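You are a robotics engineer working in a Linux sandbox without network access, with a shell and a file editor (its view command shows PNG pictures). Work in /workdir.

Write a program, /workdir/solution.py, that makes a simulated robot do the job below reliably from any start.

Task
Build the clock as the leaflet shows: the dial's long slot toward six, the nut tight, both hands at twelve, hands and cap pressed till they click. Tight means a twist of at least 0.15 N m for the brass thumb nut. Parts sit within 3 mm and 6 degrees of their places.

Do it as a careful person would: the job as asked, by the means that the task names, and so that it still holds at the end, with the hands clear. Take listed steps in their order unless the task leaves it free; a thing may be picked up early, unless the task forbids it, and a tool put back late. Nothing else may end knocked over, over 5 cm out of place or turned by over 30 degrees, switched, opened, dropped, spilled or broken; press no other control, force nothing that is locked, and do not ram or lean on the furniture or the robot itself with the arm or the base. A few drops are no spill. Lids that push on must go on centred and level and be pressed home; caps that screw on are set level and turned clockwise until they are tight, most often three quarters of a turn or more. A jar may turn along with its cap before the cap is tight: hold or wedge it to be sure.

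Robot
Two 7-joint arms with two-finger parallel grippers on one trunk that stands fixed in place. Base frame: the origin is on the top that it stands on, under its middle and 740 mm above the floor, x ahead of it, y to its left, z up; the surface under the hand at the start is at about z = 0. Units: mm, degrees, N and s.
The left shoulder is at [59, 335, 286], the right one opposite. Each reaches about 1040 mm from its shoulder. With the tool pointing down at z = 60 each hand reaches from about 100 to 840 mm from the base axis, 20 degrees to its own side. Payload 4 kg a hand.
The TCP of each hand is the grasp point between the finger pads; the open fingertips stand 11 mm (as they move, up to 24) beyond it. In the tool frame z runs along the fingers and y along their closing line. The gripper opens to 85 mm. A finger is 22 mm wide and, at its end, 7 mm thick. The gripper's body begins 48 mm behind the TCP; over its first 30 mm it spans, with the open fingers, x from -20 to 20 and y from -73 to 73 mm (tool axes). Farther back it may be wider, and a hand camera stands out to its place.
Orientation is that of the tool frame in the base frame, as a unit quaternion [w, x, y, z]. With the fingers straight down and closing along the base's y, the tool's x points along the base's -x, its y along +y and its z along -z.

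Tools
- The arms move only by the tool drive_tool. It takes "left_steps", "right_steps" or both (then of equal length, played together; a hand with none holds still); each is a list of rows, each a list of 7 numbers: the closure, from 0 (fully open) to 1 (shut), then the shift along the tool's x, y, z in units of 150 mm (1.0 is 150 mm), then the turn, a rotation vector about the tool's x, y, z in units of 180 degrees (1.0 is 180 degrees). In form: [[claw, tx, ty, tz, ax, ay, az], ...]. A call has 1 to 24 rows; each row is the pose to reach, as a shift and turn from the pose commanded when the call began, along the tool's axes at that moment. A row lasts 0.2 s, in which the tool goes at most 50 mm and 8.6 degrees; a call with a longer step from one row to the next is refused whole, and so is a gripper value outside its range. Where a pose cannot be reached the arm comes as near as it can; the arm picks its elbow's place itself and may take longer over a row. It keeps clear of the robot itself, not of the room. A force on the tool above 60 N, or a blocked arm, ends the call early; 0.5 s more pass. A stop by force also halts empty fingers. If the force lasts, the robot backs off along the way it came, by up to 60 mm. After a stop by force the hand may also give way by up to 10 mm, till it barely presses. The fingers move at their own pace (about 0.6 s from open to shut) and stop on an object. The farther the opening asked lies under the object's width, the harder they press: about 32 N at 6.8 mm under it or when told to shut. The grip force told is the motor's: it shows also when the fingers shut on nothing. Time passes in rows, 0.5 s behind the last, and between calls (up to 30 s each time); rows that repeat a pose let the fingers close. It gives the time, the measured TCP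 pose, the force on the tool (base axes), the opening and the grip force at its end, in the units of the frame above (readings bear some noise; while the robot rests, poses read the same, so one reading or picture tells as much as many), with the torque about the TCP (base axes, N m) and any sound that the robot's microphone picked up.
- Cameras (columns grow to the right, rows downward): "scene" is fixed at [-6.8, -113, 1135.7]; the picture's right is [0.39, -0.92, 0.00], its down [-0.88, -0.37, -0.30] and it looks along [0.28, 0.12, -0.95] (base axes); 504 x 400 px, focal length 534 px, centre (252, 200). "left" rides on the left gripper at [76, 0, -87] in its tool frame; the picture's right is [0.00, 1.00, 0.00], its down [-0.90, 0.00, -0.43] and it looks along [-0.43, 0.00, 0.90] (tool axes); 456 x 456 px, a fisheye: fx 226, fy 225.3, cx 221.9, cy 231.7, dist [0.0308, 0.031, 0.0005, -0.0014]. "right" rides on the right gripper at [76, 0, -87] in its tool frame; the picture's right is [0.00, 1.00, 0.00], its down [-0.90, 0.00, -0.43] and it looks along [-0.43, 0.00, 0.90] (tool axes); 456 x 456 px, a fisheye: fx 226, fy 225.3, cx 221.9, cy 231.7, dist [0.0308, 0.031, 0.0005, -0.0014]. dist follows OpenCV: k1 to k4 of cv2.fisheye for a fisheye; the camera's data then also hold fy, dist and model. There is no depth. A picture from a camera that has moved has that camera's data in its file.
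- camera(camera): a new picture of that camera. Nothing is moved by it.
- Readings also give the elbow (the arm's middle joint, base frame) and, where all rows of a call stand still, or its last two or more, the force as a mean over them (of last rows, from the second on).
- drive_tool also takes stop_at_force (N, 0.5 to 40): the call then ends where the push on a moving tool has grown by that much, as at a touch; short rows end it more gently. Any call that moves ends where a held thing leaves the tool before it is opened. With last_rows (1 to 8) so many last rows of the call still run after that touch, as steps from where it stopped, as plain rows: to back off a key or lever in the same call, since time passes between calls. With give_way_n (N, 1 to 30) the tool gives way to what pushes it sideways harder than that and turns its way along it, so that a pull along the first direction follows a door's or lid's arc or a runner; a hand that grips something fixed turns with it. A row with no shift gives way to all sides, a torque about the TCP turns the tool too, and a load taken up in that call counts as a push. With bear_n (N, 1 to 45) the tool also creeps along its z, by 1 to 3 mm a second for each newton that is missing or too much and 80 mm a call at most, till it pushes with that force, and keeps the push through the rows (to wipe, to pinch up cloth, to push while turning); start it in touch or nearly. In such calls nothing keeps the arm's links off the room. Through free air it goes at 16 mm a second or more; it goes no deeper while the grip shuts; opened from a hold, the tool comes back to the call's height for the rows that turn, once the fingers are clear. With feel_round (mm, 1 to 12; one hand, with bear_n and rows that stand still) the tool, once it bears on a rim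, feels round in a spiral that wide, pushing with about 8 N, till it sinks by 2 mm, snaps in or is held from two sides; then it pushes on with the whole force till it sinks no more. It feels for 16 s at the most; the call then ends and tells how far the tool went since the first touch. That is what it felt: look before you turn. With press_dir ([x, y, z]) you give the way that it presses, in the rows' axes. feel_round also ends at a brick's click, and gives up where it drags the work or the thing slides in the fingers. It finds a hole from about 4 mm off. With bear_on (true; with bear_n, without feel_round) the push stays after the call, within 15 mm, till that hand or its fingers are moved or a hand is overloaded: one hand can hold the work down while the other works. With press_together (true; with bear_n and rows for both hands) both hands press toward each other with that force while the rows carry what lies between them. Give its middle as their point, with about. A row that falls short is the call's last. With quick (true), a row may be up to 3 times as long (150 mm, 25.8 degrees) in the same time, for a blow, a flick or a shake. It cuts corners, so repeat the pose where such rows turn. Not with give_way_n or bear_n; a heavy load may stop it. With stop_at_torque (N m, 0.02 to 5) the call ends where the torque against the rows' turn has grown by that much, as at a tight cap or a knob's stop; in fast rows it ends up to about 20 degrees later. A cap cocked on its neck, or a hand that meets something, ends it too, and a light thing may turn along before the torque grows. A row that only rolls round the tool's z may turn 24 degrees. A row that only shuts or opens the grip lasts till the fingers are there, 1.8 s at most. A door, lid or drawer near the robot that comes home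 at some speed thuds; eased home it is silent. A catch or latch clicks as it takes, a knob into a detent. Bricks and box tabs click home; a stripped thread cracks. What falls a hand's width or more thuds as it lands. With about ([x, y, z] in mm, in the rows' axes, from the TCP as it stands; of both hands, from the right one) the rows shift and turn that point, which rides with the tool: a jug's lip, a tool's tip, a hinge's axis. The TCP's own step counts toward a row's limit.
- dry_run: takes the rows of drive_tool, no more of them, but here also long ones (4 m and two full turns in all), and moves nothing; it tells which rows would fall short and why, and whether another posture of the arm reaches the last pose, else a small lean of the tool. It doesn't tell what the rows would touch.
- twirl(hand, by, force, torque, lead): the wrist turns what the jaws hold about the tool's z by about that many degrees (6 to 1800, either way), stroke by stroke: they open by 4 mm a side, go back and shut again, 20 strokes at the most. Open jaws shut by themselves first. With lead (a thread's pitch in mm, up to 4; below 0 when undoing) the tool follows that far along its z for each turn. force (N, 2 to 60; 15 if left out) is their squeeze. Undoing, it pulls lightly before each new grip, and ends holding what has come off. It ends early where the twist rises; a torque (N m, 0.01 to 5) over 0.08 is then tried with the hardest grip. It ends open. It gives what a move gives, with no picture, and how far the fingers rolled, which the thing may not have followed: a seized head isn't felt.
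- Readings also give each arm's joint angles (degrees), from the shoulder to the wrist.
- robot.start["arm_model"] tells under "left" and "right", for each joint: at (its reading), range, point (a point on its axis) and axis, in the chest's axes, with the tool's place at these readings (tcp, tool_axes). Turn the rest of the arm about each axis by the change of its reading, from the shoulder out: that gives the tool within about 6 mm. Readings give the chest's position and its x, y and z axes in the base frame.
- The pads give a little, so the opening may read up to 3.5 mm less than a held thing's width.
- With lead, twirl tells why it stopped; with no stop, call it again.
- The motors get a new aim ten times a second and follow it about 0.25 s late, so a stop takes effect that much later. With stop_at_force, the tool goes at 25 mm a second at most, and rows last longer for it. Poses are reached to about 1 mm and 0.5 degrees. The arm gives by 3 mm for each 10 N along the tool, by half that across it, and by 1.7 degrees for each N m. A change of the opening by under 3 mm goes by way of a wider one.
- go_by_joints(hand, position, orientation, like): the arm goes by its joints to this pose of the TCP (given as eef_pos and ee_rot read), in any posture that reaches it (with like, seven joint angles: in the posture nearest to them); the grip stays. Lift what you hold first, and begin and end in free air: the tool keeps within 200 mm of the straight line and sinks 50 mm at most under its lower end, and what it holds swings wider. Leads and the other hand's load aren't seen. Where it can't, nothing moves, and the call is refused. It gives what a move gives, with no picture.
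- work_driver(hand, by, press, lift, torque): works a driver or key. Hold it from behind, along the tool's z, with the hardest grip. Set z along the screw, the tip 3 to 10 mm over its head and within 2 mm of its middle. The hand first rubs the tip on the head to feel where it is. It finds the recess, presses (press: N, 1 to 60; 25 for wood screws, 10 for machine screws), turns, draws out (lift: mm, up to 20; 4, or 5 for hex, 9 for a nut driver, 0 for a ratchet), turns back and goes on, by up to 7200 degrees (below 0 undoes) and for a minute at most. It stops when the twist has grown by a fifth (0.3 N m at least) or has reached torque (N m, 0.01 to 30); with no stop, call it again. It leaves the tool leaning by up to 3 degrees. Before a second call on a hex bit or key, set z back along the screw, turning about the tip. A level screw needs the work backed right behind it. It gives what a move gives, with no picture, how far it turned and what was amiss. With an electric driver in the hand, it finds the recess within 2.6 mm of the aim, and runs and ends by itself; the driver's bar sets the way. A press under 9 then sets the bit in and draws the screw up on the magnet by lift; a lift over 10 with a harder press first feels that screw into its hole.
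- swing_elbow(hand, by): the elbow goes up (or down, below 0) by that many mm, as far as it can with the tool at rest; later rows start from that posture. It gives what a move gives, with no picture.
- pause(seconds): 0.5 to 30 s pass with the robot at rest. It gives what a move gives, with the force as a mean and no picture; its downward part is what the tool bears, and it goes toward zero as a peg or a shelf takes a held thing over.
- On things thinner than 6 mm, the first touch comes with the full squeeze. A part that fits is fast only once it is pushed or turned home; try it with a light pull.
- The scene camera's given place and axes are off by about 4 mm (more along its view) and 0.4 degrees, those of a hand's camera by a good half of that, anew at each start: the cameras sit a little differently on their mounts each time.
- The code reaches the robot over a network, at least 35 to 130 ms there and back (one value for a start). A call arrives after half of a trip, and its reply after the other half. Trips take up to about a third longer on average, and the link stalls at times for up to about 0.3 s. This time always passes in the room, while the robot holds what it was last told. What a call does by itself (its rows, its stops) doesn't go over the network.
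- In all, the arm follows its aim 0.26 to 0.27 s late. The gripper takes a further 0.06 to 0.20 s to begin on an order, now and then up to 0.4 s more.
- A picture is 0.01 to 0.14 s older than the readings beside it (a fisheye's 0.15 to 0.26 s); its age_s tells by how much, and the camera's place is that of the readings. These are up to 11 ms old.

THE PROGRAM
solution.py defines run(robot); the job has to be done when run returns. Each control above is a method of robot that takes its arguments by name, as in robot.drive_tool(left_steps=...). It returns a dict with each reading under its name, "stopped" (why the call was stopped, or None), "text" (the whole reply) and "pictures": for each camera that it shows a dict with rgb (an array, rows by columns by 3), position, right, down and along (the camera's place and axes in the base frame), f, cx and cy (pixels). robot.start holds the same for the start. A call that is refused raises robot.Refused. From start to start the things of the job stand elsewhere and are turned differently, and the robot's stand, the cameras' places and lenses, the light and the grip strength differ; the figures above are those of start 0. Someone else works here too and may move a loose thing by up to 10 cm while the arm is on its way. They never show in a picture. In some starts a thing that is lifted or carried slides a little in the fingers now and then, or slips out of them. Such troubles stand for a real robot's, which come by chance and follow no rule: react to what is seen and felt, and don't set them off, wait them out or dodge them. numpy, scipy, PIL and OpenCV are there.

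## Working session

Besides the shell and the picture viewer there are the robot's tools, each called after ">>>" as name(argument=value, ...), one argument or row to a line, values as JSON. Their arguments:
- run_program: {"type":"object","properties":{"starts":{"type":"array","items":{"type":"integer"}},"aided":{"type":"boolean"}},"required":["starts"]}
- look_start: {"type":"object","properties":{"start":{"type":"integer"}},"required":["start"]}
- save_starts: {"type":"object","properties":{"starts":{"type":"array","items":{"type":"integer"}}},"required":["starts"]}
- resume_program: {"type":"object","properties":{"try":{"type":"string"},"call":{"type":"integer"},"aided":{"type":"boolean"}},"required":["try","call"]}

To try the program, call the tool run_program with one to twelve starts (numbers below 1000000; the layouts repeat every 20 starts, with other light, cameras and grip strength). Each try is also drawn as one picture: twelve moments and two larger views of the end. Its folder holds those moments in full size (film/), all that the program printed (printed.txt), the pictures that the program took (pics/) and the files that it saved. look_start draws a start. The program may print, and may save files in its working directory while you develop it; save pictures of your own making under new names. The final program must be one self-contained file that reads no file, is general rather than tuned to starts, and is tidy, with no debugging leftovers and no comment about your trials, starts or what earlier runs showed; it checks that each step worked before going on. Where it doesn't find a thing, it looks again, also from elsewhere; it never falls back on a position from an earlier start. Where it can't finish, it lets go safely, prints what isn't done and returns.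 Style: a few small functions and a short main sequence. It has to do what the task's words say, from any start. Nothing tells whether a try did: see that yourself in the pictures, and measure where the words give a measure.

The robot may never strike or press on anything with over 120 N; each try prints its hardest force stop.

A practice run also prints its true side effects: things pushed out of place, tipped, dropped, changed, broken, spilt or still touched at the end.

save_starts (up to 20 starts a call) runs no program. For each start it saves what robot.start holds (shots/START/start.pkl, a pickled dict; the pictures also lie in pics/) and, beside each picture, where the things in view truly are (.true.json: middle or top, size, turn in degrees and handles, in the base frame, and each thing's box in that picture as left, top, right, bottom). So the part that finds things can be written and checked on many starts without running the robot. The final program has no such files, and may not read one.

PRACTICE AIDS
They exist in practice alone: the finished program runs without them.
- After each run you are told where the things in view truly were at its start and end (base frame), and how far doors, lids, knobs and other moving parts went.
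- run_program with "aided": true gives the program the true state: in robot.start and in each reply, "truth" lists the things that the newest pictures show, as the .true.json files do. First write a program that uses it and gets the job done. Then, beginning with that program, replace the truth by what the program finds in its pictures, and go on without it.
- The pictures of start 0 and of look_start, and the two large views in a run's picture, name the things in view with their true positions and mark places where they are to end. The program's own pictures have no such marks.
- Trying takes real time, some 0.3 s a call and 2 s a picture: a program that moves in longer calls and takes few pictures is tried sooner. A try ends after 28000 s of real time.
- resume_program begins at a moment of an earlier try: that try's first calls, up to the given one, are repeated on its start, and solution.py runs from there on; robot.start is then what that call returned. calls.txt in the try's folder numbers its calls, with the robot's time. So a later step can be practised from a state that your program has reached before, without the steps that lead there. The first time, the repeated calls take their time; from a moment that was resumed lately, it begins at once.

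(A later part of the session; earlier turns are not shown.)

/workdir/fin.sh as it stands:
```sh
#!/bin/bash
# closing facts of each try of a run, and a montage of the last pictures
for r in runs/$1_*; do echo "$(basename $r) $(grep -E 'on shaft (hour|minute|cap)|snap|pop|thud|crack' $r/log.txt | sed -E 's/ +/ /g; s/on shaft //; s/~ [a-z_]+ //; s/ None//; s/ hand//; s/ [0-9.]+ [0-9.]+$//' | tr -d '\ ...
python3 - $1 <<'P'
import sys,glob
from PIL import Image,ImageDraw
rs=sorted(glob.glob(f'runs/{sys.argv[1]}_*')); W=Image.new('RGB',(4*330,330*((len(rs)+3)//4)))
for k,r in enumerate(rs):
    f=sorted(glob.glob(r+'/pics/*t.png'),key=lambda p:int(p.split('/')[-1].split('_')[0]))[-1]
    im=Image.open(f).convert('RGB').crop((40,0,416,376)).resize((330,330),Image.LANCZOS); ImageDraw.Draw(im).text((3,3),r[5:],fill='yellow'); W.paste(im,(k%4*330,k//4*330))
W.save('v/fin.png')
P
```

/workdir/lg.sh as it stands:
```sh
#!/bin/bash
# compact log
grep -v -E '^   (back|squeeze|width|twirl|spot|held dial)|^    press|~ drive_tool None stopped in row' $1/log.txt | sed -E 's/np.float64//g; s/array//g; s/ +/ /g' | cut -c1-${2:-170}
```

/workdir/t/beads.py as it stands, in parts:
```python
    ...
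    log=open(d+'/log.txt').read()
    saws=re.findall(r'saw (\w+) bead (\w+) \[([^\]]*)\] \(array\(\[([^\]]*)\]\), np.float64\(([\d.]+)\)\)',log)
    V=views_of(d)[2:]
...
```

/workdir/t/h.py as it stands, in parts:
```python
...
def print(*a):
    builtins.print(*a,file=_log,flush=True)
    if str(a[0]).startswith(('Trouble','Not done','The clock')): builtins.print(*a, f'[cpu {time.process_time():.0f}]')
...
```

>>> run_program(
  starts=[140,141,142,143,144,145,146,147,148,149],
)

```text
start 140: the program ran to its end; ended at 1354 s after 641 calls; force stops 0; side effects: none; picture: runs/069_start140/film.png
truly, at the start (base frame, mm): oak clock back middle [266.0, -74.0, 33.0], turned -98.0 degrees; orange glass bead middle [374.0, 393.0, 10.0], turned -69.0 degrees; green glass bead middle [416.0, 334.0, 10.0], turned 152.0 degrees; green glass bead middle [120.0, 146.0, 10.0], turned 112.0 degrees; blue glass bead middle [445.0, 139.0, 19.0], turned -90.0 degrees; green glass bead middle [209.0, 229.0, 10.0], turned 162.0 degrees; green glass bead middle [486.0, 57.0, 10.0], turned 160.0 degrees; blue glass bead middle [387.0, 271.0, 19.0], turned -90.0 degrees; green glass bead middle [208.0, 138.0, 10.0], turned 48.0 degrees; green glass bead middle [307.0, 329.0, 10.0], turned -13.0 degrees; blue glass bead middle [193.0, 288.0, 10.0], turned 42.0 degrees; green glass bead middle [247.0, 332.0, 10.0], turned 88.0 degrees; green glass bead middle [288.0, 391.0, 10.0], turned 4.0 degrees; sand dollar dial middle [413.0, -395.0, 38.0], turned -90.0 degrees; brass thumb nut middle [429.0, -253.0, 17.0], turned 113.0 degrees; short hour hand middle [363.0, -539.0, 3.0], turned 39.0 degrees
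truly, at the end (base frame, mm): oak clock back middle [267.0, -75.0, 33.0], turned -99.0 degrees; orange glass bead middle [353.0, -89.0, 25.0], turned -122.0 degrees; green glass bead middle [191.0, -150.0, 25.0], turned 112.0 degrees; green glass bead middle [348.0, -37.0, 25.0], turned -126.0 degrees; blue glass bead middle [156.0, -57.0, 25.0], turned 97.0 degrees; green glass bead middle [332.0, -136.0, 25.0], turned -87.0 degrees; green glass bead middle [177.0, -10.0, 25.0], turned 135.0 degrees; blue glass bead middle [239.0, -172.0, 25.0], turned 171.0 degrees; green glass bead middle [290.0, -166.0, 25.0], turned 9.0 degrees; green glass bead middle [160.0, -109.0, 25.0], turned 101.0 degrees; blue glass bead middle [270.0, 26.0, 25.0], turned -42.0 degrees; green glass bead middle [218.0, 20.0, 25.0], turned -87.0 degrees; green glass bead middle [318.0, 5.0, 25.0], turned -156.0 degrees; sand dollar dial middle [254.0, -73.0, 36.0], turned -100.0 degrees; brass thumb nut middle [254.0, -73.0, 42.0], turned 174.0 degrees; short hour hand middle [275.0, -76.0, 51.0], turned -99.0 degrees
The clock is built. [cpu 139]

start 141: the program ran to its end; ended at 1472 s after 691 calls; force stops 0; side effects: none; picture: runs/069_start141/film.png
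truly, at the start (base frame, mm): oak clock back middle [364.0, -130.0, 33.0], turned -90.0 degrees; orange glass bead middle [281.0, 268.0, 10.0], turned -90.0 degrees; green glass bead middle [386.0, 330.0, 10.0], turned -101.0 degrees; green glass bead middle [502.0, 50.0, 10.0], turned 97.0 degrees; blue glass bead middle [290.0, 22.0, 10.0], turned 100.0 degrees; green glass bead middle [445.0, 299.0, 10.0], turned -24.0 degrees; green glass bead middle [487.0, 228.0, 10.0], turned -174.0 degrees; blue glass bead middle [493.0, 127.0, 10.0], turned 166.0 degrees; green glass bead middle [189.0, 117.0, 10.0], turned -33.0 degrees; green glass bead middle [398.0, 23.0, 10.0], turned 55.0 degrees; blue glass bead middle [332.0, 310.0, 10.0], turned -69.0 degrees; green glass bead middle [228.0, 144.0, 10.0], turned -100.0 degrees; green glass bead middle [260.0, 349.0, 10.0], turned 73.0 degrees; sand dollar dial middle [395.0, -438.0, 38.0], turned -92.0 degrees; brass thumb nut middle [368.0, -314.0, 17.0], turned -153.0 degrees; short hour hand middle [229.0, -595.0, 3.0], turned -55.0 degrees
truly, at the end (base frame, mm): oak clock back middle [363.0, -131.0, 33.0], turned -90.0 degrees; orange glass bead middle [451.0, -132.0, 25.0], turned -158.0 degrees; green glass bead middle [437.0, -182.0, 25.0], turned 109.0 degrees; green glass bead middle [264.0, -82.0, 25.0], turned -112.0 degrees; blue glass bead middle [351.0, -32.0, 25.0], turned -36.0 degrees; green glass bead middle [401.0, -218.0, 25.0], turned 50.0 degrees; green glass bead middle [437.0, -82.0, 25.0], turned -143.0 degrees; blue glass bead middle [250.0, -131.0, 25.0], turned -14.0 degrees; green glass bead middle [301.0, -218.0, 25.0], turned 86.0 degrees; green glass bead middle [400.0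, -45.0, 25.0], turned -64.0 degrees; blue glass bead middle [350.0, -231.0, 25.0], turned -159.0 degrees; green glass bead middle [264.0, -182.0, 25.0], turned -89.0 degrees; green glass bead middle [301.0, -45.0, 25.0], turned 72.0 degrees; sand dollar dial middle [351.0, -132.0, 36.0], turned -90.0 degrees; brass thumb nut middle [351.0, -131.0, 42.0], turned 136.0 degrees; short hour hand middle [372.0, -131.0, 51.0], turned -90.0 degrees
Trouble: the hour hand is not in the fingers. [cpu 118]
The clock is built. [cpu 164]

start 142: the program ran to its end; ended at 1467 s after 707 calls; force stops 0; side effects: none; picture: runs/069_start142/film.png
truly, at the start (base frame, mm): oak clock back middle [281.0, -96.0, 33.0], turned 95.0 degrees; orange glass bead middle [117.0, 194.0, 10.0], turned 146.0 degrees; green glass bead middle [313.0, 79.0, 10.0], turned 105.0 degrees; green glass bead middle [240.0, 331.0, 10.0], turned 58.0 degrees; blue glass bead middle [187.0, 78.0, 9.0], turned 173.0 degrees; green glass bead middle [406.0, 87.0, 10.0], turned -146.0 degrees; green glass bead middle [167.0, 146.0, 10.0], turned -88.0 degrees; blue glass bead middle [395.0, 371.0, 10.0], turned 89.0 degrees; green glass bead middle [368.0, 333.0, 10.0], turned -171.0 degrees; green glass bead middle [198.0, 329.0, 10.0], turned -37.0 degrees; blue glass bead middle [324.0, 350.0, 10.0], turned 169.0 degrees; green glass bead middle [165.0, 283.0, 10.0], turned 154.0 degrees; green glass bead middle [365.0, 68.0, 10.0], turned -3.0 degrees; sand dollar dial middle [363.0, -395.0, 38.0], turned -90.0 degrees; brass thumb nut middle [301.0, -296.0, 17.0], turned -28.0 degrees; short hour hand middle [239.0, -445.0, 15.0], turned 93.0 degrees
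truly, at the end (base frame, mm): oak clock back middle [280.0, -94.0, 33.0], turned 95.0 degrees; orange glass bead middle [192.0, -102.0, 25.0], turned -74.0 degrees; green glass bead middle [250.0, -184.0, 25.0], turned -85.0 degrees; green glass bead middle [382.0, -136.0, 25.0], turned -57.0 degrees; blue glass bead middle [301.0, -192.0, 25.0], turned 89.0 degrees; green glass bead middle [210.0, -150.0, 25.0], turned 130.0 degrees; green glass bead middle [334.0, -3.0, 25.0], turned 157.0 degrees; blue glass bead middle [283.0, 6.0, 25.0], turned 124.0 degrees; green glass bead middle [375.0, -37.0, 25.0], turned 135.0 degrees; green glass bead middle [235.0, -12.0, 25.0], turned -31.0 degrees; blue glass bead middle [392.0, -85.0, 25.0], turned 169.0 degrees; green glass bead middle [201.0, -51.0, 25.0], turned 144.0 degrees; green glass bead middle [349.0, -176.0, 25.0], turned 16.0 degrees; sand dollar dial middle [291.0, -93.0, 36.0], turned 92.0 degrees; brass thumb nut middle [292.0, -93.0, 42.0], turned -85.0 degrees; short hour hand middle [271.0, -95.0, 51.0], turned 95.0 degrees
The clock is built. [cpu 182]

start 143: the program ran to its end; ended at 1376 s after 691 calls; force stops 0; side effects: none; picture: runs/069_start143/film.png
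truly, at the start (base frame, mm): oak clock back middle [364.0, -130.0, 33.0], turned -90.0 degrees; orange glass bead middle [285.0, 20.0, 10.0], turned 171.0 degrees; green glass bead middle [211.0, 302.0, 10.0], turned 0.0 degrees; green glass bead middle [402.0, 289.0, 10.0], turned -163.0 degrees; blue glass bead middle [298.0, 297.0, 10.0], turned -129.0 degrees; green glass bead middle [493.0, 83.0, 10.0], turned 169.0 degrees; green glass bead middle [482.0, 46.0, 10.0], turned -18.0 degrees; blue glass bead middle [387.0, 155.0, 19.0], turned 113.0 degrees; green glass bead middle [139.0, 97.0, 10.0], turned -29.0 degrees; green glass bead middle [347.0, 309.0, 10.0], turned 102.0 degrees; blue glass bead middle [430.0, 39.0, 10.0], turned 26.0 degrees; green glass bead middle [175.0, -102.0, 10.0], turned 9.0 degrees; green glass bead middle [178.0, -36.0, 10.0], turned -46.0 degrees; sand dollar dial middle [415.0, -437.0, 38.0], turned -89.0 degrees; brass thumb nut middle [354.0, -319.0, 17.0], turned 67.0 degrees; short hour hand middle [140.0, -456.0, 3.0], turned -47.0 degrees
truly, at the end (base frame, mm): oak clock back middle [363.0, -131.0, 33.0], turned -90.0 degrees; orange glass bead middle [451.0, -130.0, 25.0], turned 91.0 degrees; green glass bead middle [300.0, -217.0, 25.0], turned 133.0 degrees; green glass bead middle [401.0, -44.0, 25.0], turned 77.0 degrees; blue glass bead middle [251.0, -130.0, 25.0], turned -158.0 degrees; green glass bead middle [301.0, -44.0, 25.0], turned -74.0 degrees; green glass bead middle [437.0, -81.0, 25.0], turned -138.0 degrees; blue glass bead middle [350.0, -231.0, 25.0], turned -124.0 degrees; green glass bead middle [265.0, -180.0, 25.0], turned -30.0 degrees; green glass bead middle [264.0, -81.0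, 25.0], turned -65.0 degrees; blue glass bead middle [351.0, -31.0, 25.0], turned -155.0 degrees; green glass bead middle [401.0, -217.0, 25.0], turned 53.0 degrees; green glass bead middle [437.0, -180.0, 25.0], turned 179.0 degrees; sand dollar dial middle [351.0, -131.0, 36.0], turned -91.0 degrees; brass thumb nut middle [351.0, -131.0, 42.0], turned 87.0 degrees; short hour hand middle [372.0, -130.0, 51.0], turned -89.0 degrees
The clock is built. [cpu 153]

start 144: the program ran to its end; ended at 1392 s after 661 calls; force stops 0; side effects: none; picture: runs/069_start144/film.png
truly, at the start (base frame, mm): oak clock back middle [314.0, -80.0, 33.0], turned -90.0 degrees; orange glass bead middle [138.0, 174.0, 10.0], turned 95.0 degrees; green glass bead middle [182.0, 75.0, 10.0], turned 146.0 degrees; green glass bead middle [95.0, -120.0, 10.0], turned 4.0 degrees; blue glass bead middle [169.0, 180.0, 9.0], turned 97.0 degrees; green glass bead middle [358.0, 74.0, 10.0], turned -65.0 degrees; green glass bead middle [137.0, 301.0, 10.0], turned 138.0 degrees; blue glass bead middle [359.0, 382.0, 10.0], turned -68.0 degrees; green glass bead middle [240.0, 331.0, 10.0], turned -124.0 degrees; green glass bead middle [299.0, 330.0, 10.0], turned -84.0 degrees; blue glass bead middle [144.0, 246.0, 10.0], turned 47.0 degrees; green glass bead middle [427.0, 73.0, 10.0], turned 118.0 degrees; green glass bead middle [115.0, 91.0, 10.0], turned 14.0 degrees; sand dollar dial middle [370.0, -376.0, 38.0], turned -90.0 degrees; brass thumb nut middle [323.0, -263.0, 17.0], turned -112.0 degrees; short hour hand middle [194.0, -511.0, 3.0], turned 99.0 degrees
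truly, at the end (base frame, mm): oak clock back middle [313.0, -79.0, 33.0], turned -90.0 degrees; orange glass bead middle [400.0, -79.0, 25.0], turned -100.0 degrees; green glass bead middle [351.0, -165.0, 25.0], turned 117.0 degrees; green glass bead middle [250.0, -164.0, 25.0], turned 123.0 degrees; blue glass bead middle [301.0, 21.0, 25.0], turned -173.0 degrees; green glass bead middle [388.0, -30.0, 25.0], turned 22.0 degrees; green glass bead middle [252.0, 8.0, 25.0], turned 108.0 degrees; blue glass bead middle [201.0, -78.0, 25.0], turned 67.0 degrees; green glass bead middle [215.0, -29.0, 25.0], turned 116.0 degrees; green glass bead middle [213.0, -128.0, 25.0], turned 20.0 degrees; blue glass bead middle [301.0, -178.0, 25.0], turned -178.0 degrees; green glass bead middle [351.0, 7.0, 25.0], turned 178.0 degrees; green glass bead middle [387.0, -129.0, 25.0], turned -32.0 degrees; sand dollar dial middle [300.0, -78.0, 36.0], turned -89.0 degrees; brass thumb nut middle [301.0, -79.0, 42.0], turned -82.0 degrees; short hour hand middle [322.0, -79.0, 51.0], turned -90.0 degrees
The clock is built. [cpu 164]

start 145: the program ran to its end; ended at 1610 s after 781 calls; force stops 0; side effects: none; picture: runs/069_start145/film.png
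truly, at the start (base frame, mm): oak clock back middle [314.0, -46.0, 33.0], turned -90.0 degrees; orange glass bead middle [141.0, 258.0, 10.0], turned 162.0 degrees; green glass bead middle [265.0, 383.0, 10.0], turned 86.0 degrees; green glass bead middle [152.0, 307.0, 10.0], turned -87.0 degrees; blue glass bead middle [468.0, 160.0, 9.0], turned -109.0 degrees; green glass bead middle [154.0, 373.0, 10.0], turned -138.0 degrees; green glass bead middle [362.0, 442.0, 10.0], turned 63.0 degrees; blue glass bead middle [417.0, 398.0, 10.0], turned 68.0 degrees; green glass bead middle [369.0, 388.0, 10.0], turned -175.0 degrees; green glass bead middle [141.0, 136.0, 10.0], turned -57.0 degrees; blue glass bead middle [275.0, 120.0, 10.0], turned 93.0 degrees; green glass bead middle [146.0, 73.0, 10.0], turned -81.0 degrees; green glass bead middle [159.0, 199.0, 10.0], turned -90.0 degrees; sand dollar dial middle [363.0, -345.0, 38.0], turned -90.0 degrees; brass thumb nut middle [292.0, -259.0, 17.0], turned 22.0 degrees; short hour hand middle [250.0, -396.0, 15.0], turned -164.0 degrees
truly, at the end (base frame, mm): oak clock back middle [315.0, -43.0, 33.0], turned -90.0 degrees; orange glass bead middle [401.0, -42.0, 25.0], turned 58.0 degrees; green glass bead middle [252.0, 43.0, 25.0], turned 26.0 degrees; green glass bead middle [253.0, -129.0, 25.0], turned -10.0 degrees; blue glass bead middle [301.0, 57.0, 25.0], turned 121.0 degrees; green glass bead middle [353.0, -130.0, 25.0], turned 177.0 degrees; green glass bead middle [215.0, 6.0, 25.0], turned -87.0 degrees; blue glass bead middle [203.0, -44.0, 25.0], turned -126.0 degrees; green glass bead middle [216.0, -93.0, 25.0], turned 110.0 degrees; green glass bead middle [351.0, 44.0, 25.0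], turned 138.0 degrees; blue glass bead middle [303.0, -142.0, 25.0], turned -162.0 degrees; green glass bead middle [389.0, -92.0, 25.0], turned -64.0 degrees; green glass bead middle [388.0, 8.0, 25.0], turned 31.0 degrees; sand dollar dial middle [302.0, -42.0, 36.0], turned -89.0 degrees; brass thumb nut middle [302.0, -43.0, 42.0], turned -30.0 degrees; short hour hand middle [323.0, -43.0, 51.0], turned -89.0 degrees
Trouble: the fingers met something beside the dial. [cpu 24]
The clock is built. [cpu 188]

start 146: the program ran to its end; ended at 1521 s after 768 calls; force stops 0; side effects: none; picture: runs/069_start146/film.png
truly, at the start (base frame, mm): oak clock back middle [264.0, -130.0, 33.0], turned -90.0 degrees; orange glass bead middle [97.0, 171.0, 10.0], turned 165.0 degrees; green glass bead middle [347.0, 292.0, 10.0], turned 4.0 degrees; green glass bead middle [88.0, 222.0, 10.0], turned -158.0 degrees; blue glass bead middle [310.0, 25.0, 10.0], turned 37.0 degrees; green glass bead middle [76.0, 52.0, 10.0], turned -1.0 degrees; green glass bead middle [82.0, 102.0, 10.0], turned 142.0 degrees; blue glass bead middle [125.0, 127.0, 10.0], turned -165.0 degrees; green glass bead middle [169.0, 298.0, 10.0], turned 178.0 degrees; green glass bead middle [172.0, 222.0, 19.0], turned 104.0 degrees; blue glass bead middle [93.0, -144.0, 10.0], turned 79.0 degrees; green glass bead middle [-27.0, 224.0, 10.0], turned -145.0 degrees; green glass bead middle [396.0, 152.0, 10.0], turned -177.0 degrees; sand dollar dial middle [313.0, -445.0, 38.0], turned -90.0 degrees; brass thumb nut middle [369.0, -288.0, 11.0], turned 69.0 degrees; short hour hand middle [134.0, -567.0, 3.0], turned -139.0 degrees
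truly, at the end (base frame, mm): oak clock back middle [262.0, -129.0, 33.0], turned -90.0 degrees; orange glass bead middle [349.0, -129.0, 25.0], turned -165.0 degrees; green glass bead middle [200.0, -42.0, 25.0], turned 94.0 degrees; green glass bead middle [300.0, -216.0, 25.0], turned 50.0 degrees; blue glass bead middle [149.0, -130.0, 25.0], turned 97.0 degrees; green glass bead middle [200.0, -216.0, 25.0], turned 14.0 degrees; green glass bead middle [336.0, -180.0, 25.0], turned 97.0 degrees; blue glass bead middle [249.0, -30.0, 25.0], turned -90.0 degrees; green glass bead middle [163.0, -180.0, 25.0], turned -122.0 degrees; green glass bead middle [163.0, -80.0, 25.0], turned -16.0 degrees; blue glass bead middle [250.0, -229.0, 25.0], turned 20.0 degrees; green glass bead middle [337.0, -79.0, 25.0], turned 139.0 degrees; green glass bead middle [299.0, -42.0, 25.0], turned -117.0 degrees; sand dollar dial middle [249.0, -130.0, 36.0], turned -91.0 degrees; brass thumb nut middle [249.0, -129.0, 42.0], turned 51.0 degrees; short hour hand middle [270.0, -129.0, 51.0], turned -90.0 degrees
The clock is built. [cpu 169]

start 147: the program ran to its end; ended at 1337 s after 680 calls; force stops 0; side effects: none; picture: runs/069_start147/film.png
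truly, at the start (base frame, mm): oak clock back middle [364.0, -180.0, 33.0], turned -90.0 degrees; orange glass bead middle [399.0, 226.0, 10.0], turned -86.0 degrees; green glass bead middle [494.0, 242.0, 10.0], turned -143.0 degrees; green glass bead middle [453.0, 278.0, 10.0], turned 84.0 degrees; blue glass bead middle [202.0, -20.0, 10.0], turned -146.0 degrees; green glass bead middle [183.0, -169.0, 10.0], turned -50.0 degrees; green glass bead middle [309.0, -32.0, 10.0], turned -99.0 degrees; blue glass bead middle [254.0, 214.0, 10.0], turned -176.0 degrees; green glass bead middle [245.0, -21.0, 10.0], turned -105.0 degrees; green glass bead middle [188.0, 58.0, 10.0], turned 102.0 degrees; blue glass bead middle [362.0, 289.0, 10.0], turned 75.0 degrees; green glass bead middle [286.0, 252.0, 10.0], turned -129.0 degrees; green glass bead middle [183.0, -85.0, 10.0], turned 84.0 degrees; sand dollar dial middle [413.0, -495.0, 38.0], turned -90.0 degrees; brass thumb nut middle [472.0, -376.0, 17.0], turned -45.0 degrees; short hour hand middle [308.0, -595.0, 15.0], turned 180.0 degrees
truly, at the end (base frame, mm): oak clock back middle [362.0, -181.0, 33.0], turned -90.0 degrees; orange glass bead middle [450.0, -182.0, 25.0], turned -175.0 degrees; green glass bead middle [299.0, -268.0, 25.0], turned -84.0 degrees; green glass bead middle [263.0, -131.0, 25.0], turned 83.0 degrees; blue glass bead middle [349.0, -281.0, 25.0], turned -41.0 degrees; green glass bead middle [399.0, -268.0, 25.0], turned -65.0 degrees; green glass bead middle [437.0, -131.0, 25.0], turned 171.0 degrees; blue glass bead middle [250.0, -180.0, 25.0], turned -86.0 degrees; green glass bead middle [400.0, -94.0, 25.0], turned -150.0 degrees; green glass bead middle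 [300.0, -94.0, 25.0], turned 87.0 degrees; blue glass bead middle [350.0, -82.0, 25.0], turned 165.0 degrees; green glass bead middle [263.0, -231.0, 25.0], turned -98.0 degrees; green glass bead middle [436.0, -231.0, 25.0], turned 24.0 degrees; sand dollar dial middle [350.0, -182.0, 36.0], turned -90.0 degrees; brass thumb nut middle [350.0, -181.0, 42.0], turned -16.0 degrees; short hour hand middle [371.0, -181.0, 51.0], turned -90.0 degrees
The clock is built. [cpu 175]

start 148: the program ran to its end; ended at 1858 s after 887 calls; force stops 0; side effects: none; picture: runs/069_start148/film.png
truly, at the start (base frame, mm): oak clock back middle [261.0, -144.0, 33.0], turned -93.0 degrees; orange glass bead middle [239.0, 284.0, 9.0], turned 172.0 degrees; green glass bead middle [289.0, 283.0, 10.0], turned -111.0 degrees; green glass bead middle [270.0, 20.0, 9.0], turned -166.0 degrees; blue glass bead middle [406.0, 249.0, 9.0], turned 72.0 degrees; green glass bead middle [129.0, 226.0, 10.0], turned -9.0 degrees; green glass bead middle [-17.0, 175.0, 10.0], turned -58.0 degrees; blue glass bead middle [202.0, 21.0, 9.0], turned 170.0 degrees; green glass bead middle [275.0, 331.0, 10.0], turned 162.0 degrees; green glass bead middle [79.0, 72.0, 10.0], turned 172.0 degrees; blue glass bead middle [178.0, 337.0, 10.0], turned 9.0 degrees; green glass bead middle [155.0, 289.0, 10.0], turned 178.0 degrees; green glass bead middle [106.0, 17.0, 10.0], turned 3.0 degrees; sand dollar dial middle [313.0, -445.0, 38.0], turned -90.0 degrees; brass thumb nut middle [307.0, -353.0, 17.0], turned -4.0 degrees; short hour hand middle [196.0, -580.0, 3.0], turned -61.0 degrees
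truly, at the end (base frame, mm): oak clock back middle [262.0, -145.0, 33.0], turned -94.0 degrees; orange glass bead middle [349.0, -150.0, 25.0], turned 52.0 degrees; green glass bead middle [160.0, -188.0, 25.0], turned -10.0 degrees; green glass bead middle [304.0, -61.0, 25.0], turned 147.0 degrees; blue glass bead middle [256.0, -44.0, 25.0], turned -148.0 degrees; green glass bead middle [338.0, -100.0, 25.0], turned -163.0 degrees; green glass bead middle [332.0, -199.0, 25.0], turned -16.0 degrees; blue glass bead middle [149.0, -138.0, 25.0], turned -82.0 degrees; green glass bead middle [205.0, -55.0, 25.0], turned 174.0 degrees; green glass bead middle [294.0, -233.0, 25.0], turned -177.0 degrees; blue glass bead middle [243.0, -243.0, 25.0], turned 109.0 degrees; green glass bead middle [166.0, -88.0, 25.0], turned -171.0 degrees; green glass bead middle [194.0, -227.0, 25.0], turned 60.0 degrees; sand dollar dial middle [250.0, -145.0, 36.0], turned -95.0 degrees; brass thumb nut middle [249.0, -144.0, 42.0], turned 123.0 degrees; short hour hand middle [270.0, -145.0, 51.0], turned -94.0 degrees
The clock is built. [cpu 243]

start 149: the program ran to its end; ended at 1452 s after 740 calls; force stops 0; side effects: none; picture: runs/069_start149/film.png
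truly, at the start (base frame, mm): oak clock back middle [364.0, -130.0, 33.0], turned -90.0 degrees; orange glass bead middle [197.0, 205.0, 10.0], turned -125.0 degrees; green glass bead middle [442.0, 46.0, 10.0], turned 55.0 degrees; green glass bead middle [176.0, -165.0, 10.0], turned -58.0 degrees; blue glass bead middle [254.0, 22.0, 10.0], turned -102.0 degrees; green glass bead middle [255.0, 278.0, 10.0], turned -17.0 degrees; green glass bead middle [167.0, 60.0, 10.0], turned -149.0 degrees; blue glass bead middle [352.0, 298.0, 10.0], turned 30.0 degrees; green glass bead middle [205.0, 89.0, 10.0], turned -179.0 degrees; green glass bead middle [482.0, 318.0, 10.0], turned 87.0 degrees; blue glass bead middle [298.0, 345.0, 10.0], turned -173.0 degrees; green glass bead middle [386.0, 34.0, 10.0], turned 80.0 degrees; green glass bead middle [412.0, 294.0, 10.0], turned 113.0 degrees; sand dollar dial middle [410.0, -460.0, 38.0], turned -93.0 degrees; brass thumb nut middle [382.0, -369.0, 17.0], turned 38.0 degrees; short hour hand middle [279.0, -488.0, 15.0], turned 171.0 degrees
truly, at the end (base frame, mm): oak clock back middle [363.0, -132.0, 33.0], turned -90.0 degrees; orange glass bead middle [450.0, -134.0, 25.0], turned 38.0 degrees; green glass bead middle [264.0, -182.0, 25.0], turned -4.0 degrees; green glass bead middle [437.0, -83.0, 25.0], turned -134.0 degrees; blue glass bead middle [349.0, -232.0, 25.0], turned 79.0 degrees; green glass bead middle [300.0, -218.0, 25.0], turned -49.0 degrees; green glass bead middle [301.0, -46.0, 25.0], turned 151.0 degrees; blue glass bead middle [251.0, -132.0, 25.0], turned -121.0 degrees; green glass bead middle [263.0, -82.0, 25.0], turned 60.0 degrees; green glass bead middle [436.0, -183.0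, 25.0], turned 41.0 degrees; blue glass bead middle [351.0, -32.0, 25.0], turned 83.0 degrees; green glass bead middle [399.0, -219.0, 25.0], turned 94.0 degrees; green glass bead middle [401.0, -46.0, 25.0], turned -7.0 degrees; sand dollar dial middle [350.0, -132.0, 36.0], turned -91.0 degrees; brass thumb nut middle [350.0, -132.0, 42.0], turned 92.0 degrees; short hour hand middle [371.0, -133.0, 51.0], turned -91.0 degrees
Trouble: the orange bead is not in the fingers. [cpu 56]
The clock is built. [cpu 159]
```

```bash
cd /workdir && bash fin.sh 069; for r in runs/069_*; do echo "$(basename $r) $(grep -E 'cradle' $r/log.txt | sed -E 's/array//g; s/ +/ /g' | tr -d '\n')  sq: $(grep squeeze $r/log.txt | awk '{print $2}' | tr '\n' ' ')"; done; grep -h "ends\|faces" runs/069_*/log.txt | sed 's/np.float64//g' | cut -c1-80 | tr '\n' ';'
```

```text
069_start140  snap hour [ 0.2 0.1 48.5] 0.2 snap minute [ 0.3 -0.2 55.4] -0.1 snap cap [ 0.2 -0.3 61.4] -0.0
069_start141  hour [-0.8 2.3 39.5] -1.2 snap hour [-0.1 0.2 48.6] 0.4 snap minute [ 0.4 0.1 55.1] -0.0 snap cap [ 0.2 0.1 61.5] -0.0
069_start142  snap hour [-1. -0.3 46.4] 0.2 snap minute [-0.2 0.5 53.6] -0.2 snap cap [-1.3 -0.9 58.2] -0.0
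069_start143  snap hour [ 0.4 0.2 46.7] 0.9 snap minute [-0.3 -0.1 55.6] -0.4 snap cap [ 0.4 -0.2 61.8] -0.0
069_start144  snap hour [ 0. 0.1 47.4] -0.0 snap minute [-0.1 0.1 53.9] -0.3 snap cap [ 0.3 -0.2 62.5] 0.0
069_start145  snap hour [ 0.2 -0.1 47.2] 0.0 snap minute [ 0.4 -0.3 53.7] -0.6 snap cap [ 0.1 -0.1 61.6] 0.0
069_start146  snap hour [-0.2 -0.1 48.6] 0.4 snap minute [-0. -0.1 55.4] -0.2 snap cap [ 0.4 0.1 62.9] 0.0
069_start147  snap hour [ 0.1 -0.2 48.5] 0.7 snap minute [ 1.5 -0.3 53.5] -0.5 snap cap [ 0.5 0.2 60.4] 0.0
069_start148  snap hour [ 0.1 -0.4 47.7] 0.2 snap minute [ 0.2 -0.2 54.8] -0.0 snap cap [ 0.1 0. 60.9] -0.0
069_start149  snap hour [ 0.3 0.3 46.4] -0.4 snap minute [ 0.2 -0.3 53. ] -0.4 snap cap [-1.3 -1. 56.9] -0.0
069_start140  cradle [([100., 18., 13.]), ([280., 18., 13.])] 20  sq: 9.6 14.9 12.0 11.6 13.9 12.4 11.4 11.0 9.3 10.0 11.8 
069_start141  cradle [([105., 18., 13.]), ([285., 18., 13.])] 1.960539076916291  sq: 14.1 13.0 13.2 11.8 11.2 10.1 13.5 10.3 12.4 12.7 
069_start142  cradle [([105., 18., 13.]), ([285., 18., 13.])] 0  sq: 13.3 12.2 9.8 12.4 8.6 9.8 13.1 12.8 13.2 14.1 
069_start143  cradle [([105., 18., 13.]), ([285., 18., 13.])] -1.2790156134993254  sq: 14.5 12.4 13.9 10.6 10.5 12.3 11.0 11.3 13.4 11.4 
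069_start144  cradle [([105., 18., 13.]), ([285., 18., 13.])] -0.09992144500969857  sq: 8.8 12.9 11.7 11.7 11.0 10.0 14.6 13.5 11.3 11.8 
069_start145  cradle [([105., 18., 13.]), ([285., 18., 13.])] -0.08666454649875277 cradle [([90., 18., 13.]), ([270., 18., 13.])] 0.11409042721919604  sq: 10.8 11.0 11.9 13.6 9.2 14.4 12.3 12.8 12.9 12.9 
069_start146  cradle [([105., 18., 13.]), ([285., 18., 13.])] 20  sq: 12.2 13.5 11.3 9.4 11.1 10.9 10.7 13.4 10.3 10.5 
069_start147  cradle [([105., 22., 12.]), ([285., 18., 13.])] -0.05863078140220068  sq: 12.6 11.7 9.9 11.3 11.4 13.6 12.8 9.7 11.5 12.3 
069_start148  cradle [([100., 18., 13.]), ([280., 18., 13.])] 20  sq: 11.5 12.4 19.9 16.9 16.8 15.7 13.4 12.4 10.8 10.4 
069_start149  cradle [([105., 18., 13.]), ([285., 18., 13.])] 3.182572270635518  sq: 14.5 10.5 11.9 15.2 9.8 10.5 13.3 13.9 8.9 11.4 
   faces 0.93 0.49 0.0 [(2.0), (1.0)];   faces 0.98 0.66 0.0 [(0.0), (2.0)];   faces 0.04 0.05 0.0 [(1.0), (1.0)];   faces 1.0 0.72 0.0 [(3.0), (0.0)];   faces 0.99 0.75 0.0 [(1.0), (0.0)];   ends [0.93, 0.71] [(0.0), (1.0)];   faces 1.0 0.72 0.0 [(2.0), (0.0)];   faces 0.99 0.72 0.0 [(1.0), (2.0)];   faces 0.99 0.71 0.0 [(2.0), (2.0)];   faces 0.95 0.64 0.0 [(1.0), (0.0)];   faces 0.99 0.68 0.0 [(1.0), (3.0)];   ends [0.68, 0.6] [(0.0), (1.0)];   faces 1.0 0.75 0.0 [(0.0), (1.0)];   faces 0.97 0.71 0.0 [(1.0), (1.0)];   ends [0.67, 0.67] [(2.0), (2.0)];   ends [0.82, 0.48] [(3.0), (3.0)];   faces 0.96 0.71 0.0 [(2.0), (1.0)];   faces 0.95 0.74 0.0 [(1.0), (1.0)];   faces 0.99 0.7 0.0 [(2.0), (1.0)];   faces 0.9 0.64 0.0 [(0.0), (0.0)];   faces 0.81 0.66 0.0 [(1.0), (1.0)];   faces 0.92 0.64 0.0 [(1.0), (2.0)];   ends [0.9, 0.74] [(1.0), (0.0)];   ends [0.91, 0.72] [(0.0), (2.0)];   ends [0.78, 0.64] [(1.0), (1.0)];   ends [0.8, 0.98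] [(1.0), (3.0)];   ends [0.57, 0.6] [(0.0), (1.0)];   ends [0.93, 0.75] [(0.0), (2.0)];   faces 0.99 0.7 0.0 [(1.0), (2.0)];   faces 0.98 0.63 0.0 [(1.0), (2.0)];   faces 0.95 0.64 0.0 [(0.0), (1.0)];   faces 0.99 0.76 0.0 [(1.0), (1.0)];
```

View /workdir/v/fin.png

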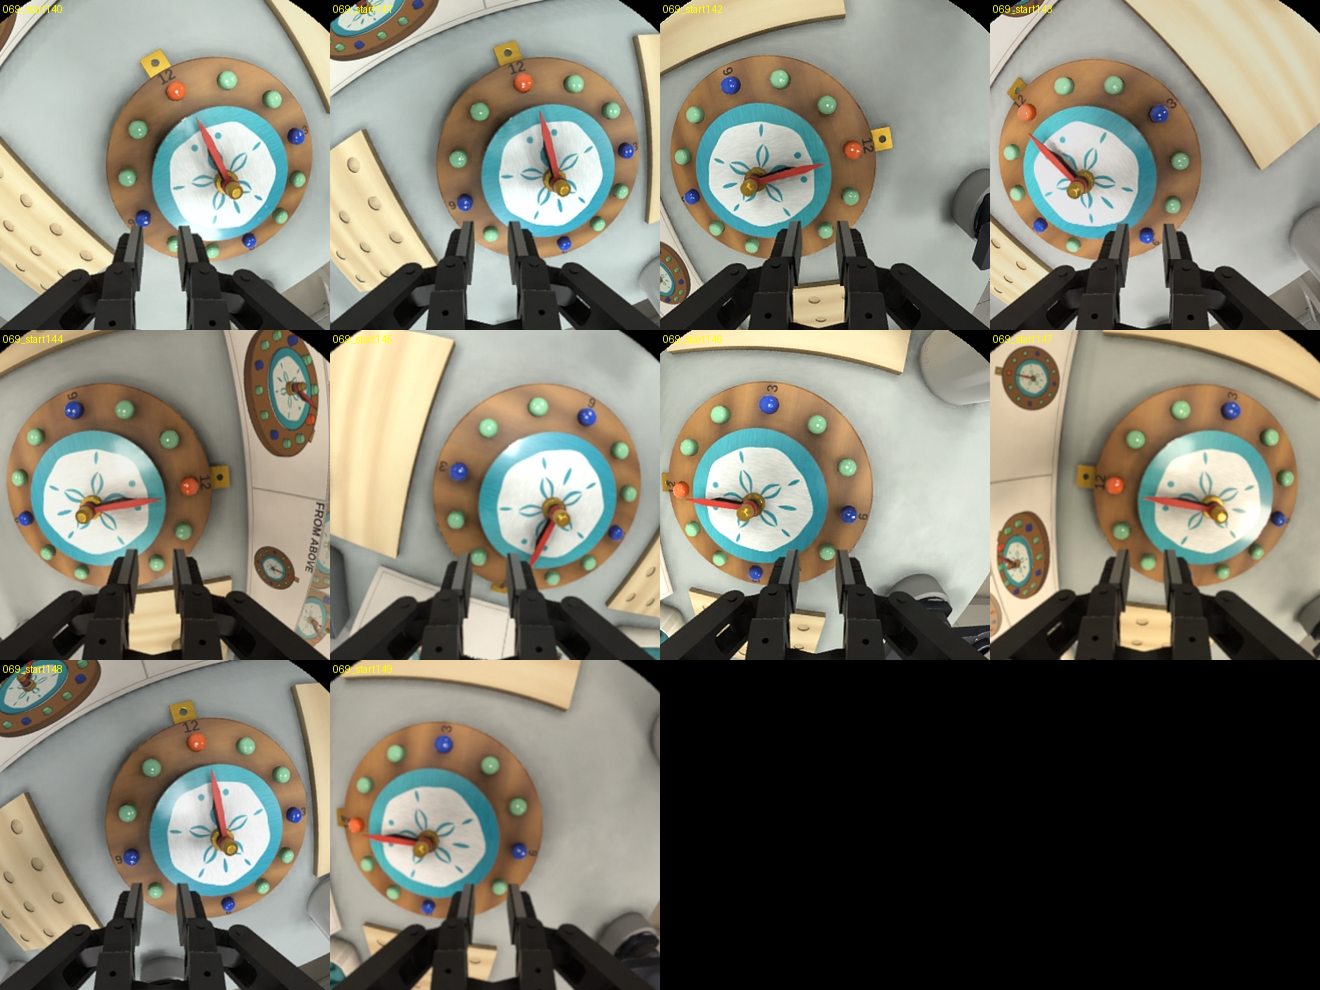

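```bash
cd /workdir && echo "--145"; bash lg.sh runs/069_start145 | grep -v closing | head -16; grep -n "stopped in row" runs/069_start145/log.txt | head -3; echo "--148"; bash lg.sh runs/069_start148 120 | grep -E "saw|ends|down|done|pick" | head -70; echo "--141";  bash lg.sh runs/069_start141 | grep -B8 -A6 Trouble; for r in runs/069_*; do echo "$(basename $r) $(grep stroke $r/log.txt | python3 -c "
import sys
print([max(map(float,l.split('[')[0].split()[1:-1])) for l in sys.stdin])")"; done
```

```text
--145
 cal right [0.38, 0.01, 7.37, -0.39, 0.06, 0.0] [301.2 -46.4] 0.6 0.93 0.47
 cal left [0.18, -0.9, 2.34, -0.33, 0.19, 0.01] [302.2 -46.2] 0.4 0.96 0.5
== done finding the parts 80.2
 dial [ 362.1 -345.1 36.3] 0.5 0.7 0.86
 cradle [([105., 18., 13.]), ([285., 18., 13.])] -0.08666454649875277
Trouble: the fingers met something beside the dial.
 dial [ 362.6 -345.5 35.7] 0.3 0.9 0.84
 cradle [([90., 18., 13.]), ([270., 18., 13.])] 0.11409042721919604
 lower [0. 0.] -0.3 (([-0.2, 2.2]), ([-1.4, 6.1, -0.5])) (([-0.7, -1.1]), ([-0.7, -5.8, 0.2]))
 dial [301.9 -44.9 33.5] 0.5 0.5 0.82
== done the dial on the shaft 287.7
 dial [301.6 -45.3 34.3] 0.8 0.2 0.85
== done the long slot toward six 295.1
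 saw nut right [ 290. -257. 10.] (([ 291.6, -259.6, 12.3]), (0.0)) [(0.0, 0.86, 0.84), (1.0, 0.86, 0.84), (2.0, 0.85, 0.84), (44.0, 0.62, 0.83)]
 pick left lean 0.0 yaw 120.0 cost 0.3
 held nut [-0.7 -1.1 0. ] [-0. 0. 0.] 0.57
8:     ~ drive_tool None stopped in row 13 (left hand): the force on the tool changed by as muc
48:     ~ drive_tool None stopped in row 14 (left hand): the force on the tool changed by as muc
65:     ~ drive_tool None stopped in row 15 (right hand): the force on the tool changed by as mu
--148
== done finding the parts 73.7
== done the dial on the shaft 189.0
== done the long slot toward six 219.5
 saw nut right [ 306. -343. 10.] (([ 306.3, -350.8, 12.7]), (0.0)) [(0.0, 0.88, 0.86), (3.0, 0.9, 0.88), (1.0, 0.91, 0.8
 pick right lean 15.0 yaw 0.0 cost 4.5
 down right [370. -20. 1.5] tilt 0.0 lean 15.0
 saw nut right [370. -20. 8.] (([368.6, -19.3, -1.1]), (0.0)) [(0.0, 0.86, 0.82), (2.0, 0.86, 0.86), (29.0, 0.51, 0.85),
 pick left lean 0.0 yaw 15.0 cost 0.3
== done the nut tight 652.4
 saw orange bead left [239. 283. 10.] (([236.6, 274.4, 9. ]), (92.0)) [(0.0, 0.46, 0.71), (92.0, 0.81, 0.8), (85.0, 0.7,
 ends [0.9, 0.74] [(1.0), (0.0)]
 pick left lean 49.0 yaw -104.0 cost 9.6
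 down left [370. -0. 1.5] tilt 0.0 lean 45.0
 saw orange bead left [370. 0. 8.] (([368.2, 0.8, -0.2]), (0.0)) [(0.0, 0.9, 0.85)]
 pick left lean 12.0 yaw -150.0 cost 8.1
== done the orange bead at 12 745.5
 saw blue bead left [177. 336. 10.] (([177.9, 336.5, 0.5]), (0.0)) [(0.0, 0.98, 0.81)]
 pick right lean 24.0 yaw 150.0 cost 11.9
== done the blue bead at 3 810.5
 saw blue bead right [202. 21. 10.] (([203.1, 30.5, 9.4]), (91.0)) [(0.0, 0.45, 0.62), (91.0, 0.83, 0.78), (83.0, 0.8, 0
 ends [0.91, 0.72] [(0.0), (2.0)]
 pick left lean 44.0 yaw -101.0 cost 11.0
 down left [350. 0. 1.5] tilt 0.0 lean 45.0
 saw blue bead left [350. 0. 8.] (([347.8, -1.5, -0.9]), (0.0)) [(0.0, 0.94, 0.81)]
 pick left lean 0.0 yaw 135.0 cost 4.3
== done the blue bead at 6 913.5
 saw blue bead left [406. 249. 10.] (([397.2, 250.8, 8.3]), (92.0)) [(0.0, 0.45, 0.62), (92.0, 0.74, 0.65), (83.0, 0.75,
 ends [0.78, 0.64] [(1.0), (1.0)]
 pick right lean 18.0 yaw 168.0 cost 34.3
 down right [361.6 4.2 10.9] tilt 92.0 lean 18.0
 saw blue bead right [370. 0. 8.] (([376.1, -3. , 7.7]), (83.0)) [(0.0, 0.37, 0.59), (86.0, 0.64, 0.7), (83.0, 0.68, 0.7
 ends [0.8, 0.98] [(1.0), (3.0)]
 pick left lean 16.0 yaw 153.0 cost 29.8
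 down left [311.8 23.5 10.4] tilt 25.0 lean 66.0
 saw blue bead left [310. 20. 8.] (([315. , 43.3, 9.6]), (91.0)) [(0.0, 0.45, 0.66), (29.0, 0.55, 0.74), (91.0, 0.83, 0.
 ends [0.57, 0.6] [(0.0), (1.0)]
 pick right lean 36.0 yaw -95.0 cost 12.0
 down right [350. -0. 1.5] tilt 0.0 lean 55.0
 saw blue bead right [350. 0. 8.] (([348.3, 1.1, 0.6]), (0.0)) [(0.0, 0.87, 0.83), (177.0, 0.9, 0.78), (22.0, 0.58, 0.77
 pick right lean 0.0 yaw 135.0 cost 4.3
== done the blue bead at 9 1138.0
 saw green bead right [-17. 175. 10.] (([-17.5, 175.8, 0.8]), (0.0)) [(0.0, 0.91, 0.77)]
 pick right lean 0.0 yaw -90.0 cost 5.0
== done the green bead at 1 1173.5
 saw green bead right [79. 72. 10.] (([78.9, 72.3, 0.5]), (0.0)) [(0.0, 0.95, 0.75)]
 pick right lean 12.0 yaw -90.0 cost 8.1
== done the green bead at 2 1216.1
 saw green bead right [106. 17. 10.] (([105.6, 17.3, 1.5]), (0.0)) [(0.0, 0.95, 0.79)]
 pick left lean 24.0 yaw -180.0 cost 11.9
== done the green bead at 4 1258.3
 saw green bead left [291. 281. 10.] (([288.6, 282.9, 1. ]), (0.0)) [(0.0, 0.92, 0.74)]
 pick left lean 12.0 yaw -60.0 cost 8.1
== done the green bead at 5 1299.5
 saw green bead left [154. 289. 10.] (([155.1, 288.1, 1.3]), (0.0)) [(0.0, 0.87, 0.77), (177.0, 0.73, 0.75), (12.0, 0.81
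 pick right lean 12.0 yaw 150.0 cost 8.1
== done the green bead at 7 1343.0
 saw green bead left [275. 331. 10.] (([274.9, 330.4, 1.2]), (0.0)) [(0.0, 0.89, 0.69)]
 pick right lean 0.0 yaw 105.0 cost 4.3
== done the green bead at 8 1392.5
 saw green bead right [269. 22. 10.] (([266.2, 29.9, 9. ]), (90.0)) [(0.0, 0.26, 0.56), (90.0, 0.74, 0.67), (90.0, 0.68,
 ends [0.93, 0.75] [(0.0), (2.0)]
 pick right lean 37.0 yaw -76.0 cost 10.7
 down right [348.3 1.1 3.2] tilt 12.0 lean 43.0
 saw green bead right [350. 0. 8.] (([345.6, 1.7, 0.5]), (0.0)) [(0.0, 0.63, 0.71), (177.0, 0.65, 0.73), (57.0, 0.64, 0.
 pick right lean 0.0 yaw -135.0 cost 4.3
== done the green bead at 10 1489.5
 saw green bead right [128. 226. 10.] (([128.6, 226.8, 2. ]), (0.0)) [(0.0, 0.79, 0.67), (179.0, 0.81, 0.64), (13.0, 0.6
 pick right lean 12.0 yaw -180.0 cost 12.6
== done the green bead at 11 1529.7
 saw hour hand right [ 196. -580. 10.] (([ 177.2, -589.2, 0.8]), (0.0)) [(0.0, 0.99, 0.76)]
--141
 pick left lean 12.0 yaw -0.0 cost 12.6
 held green bead [-1.3 0.7 0.4] [ 0. -0. -0.] 0.61
 lower [0. 0.] -0.1 (([ 0.2, -0.2]), ([0.7, 0.1, 0.7]))
 socket 11 [ 0.4 -0.4] 0.74 0.96
== done the green bead at 11 1113.9
 saw hour hand right [ 228. -596. 10.] (([ 212.9, -607.2, -0.2]), (0.0)) [(0.0, 1.0, 0.76)]
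 faces 0.04 0.05 0.0 [(1.0), (1.0)]
 pick right lean 0.0 yaw 20.0 cost 3.7
Trouble: the hour hand is not in the fingers.
 on shaft hour hand [-0.8 2.3 39.5] -1.2 0.35 0.27
 saw hour hand right [ 156. -570. 10.] (([ 136. , -576.3, -0.8]), (0.0)) [(0.0, 0.99, 0.82)]
 faces 1.0 0.72 0.0 [(3.0), (0.0)]
 pick right lean 0.0 yaw -160.0 cost 0.1
 held hour hand [-0.1 -0.4 0.1] [-0. 0. -0.5] 0.94
 lower [0. 0.] 3.3 (([0.5, 0.1]), ([-0.1, -0.2, 0.7]))
069_start140 [0.35, 0.32, 0.32, 0.34]
069_start141 [0.39, 0.37, 0.43, 0.41]
069_start142 [0.29, 0.25, 0.27, 0.26]
069_start143 [0.45, 0.43, 0.35, 0.37]
069_start144 [0.28, 0.25, 0.24, 0.24]
069_start145 [0.39, 0.36, 0.34, 0.33]
069_start146 [0.41, 0.35, 0.41, 0.37]
069_start147 [0.2, 0.24, 0.24, 0.2]
069_start148 [0.26, 0.28, 0.31, 0.3]
069_start149 [0.29, 0.34, 0.35, 0.35]
```

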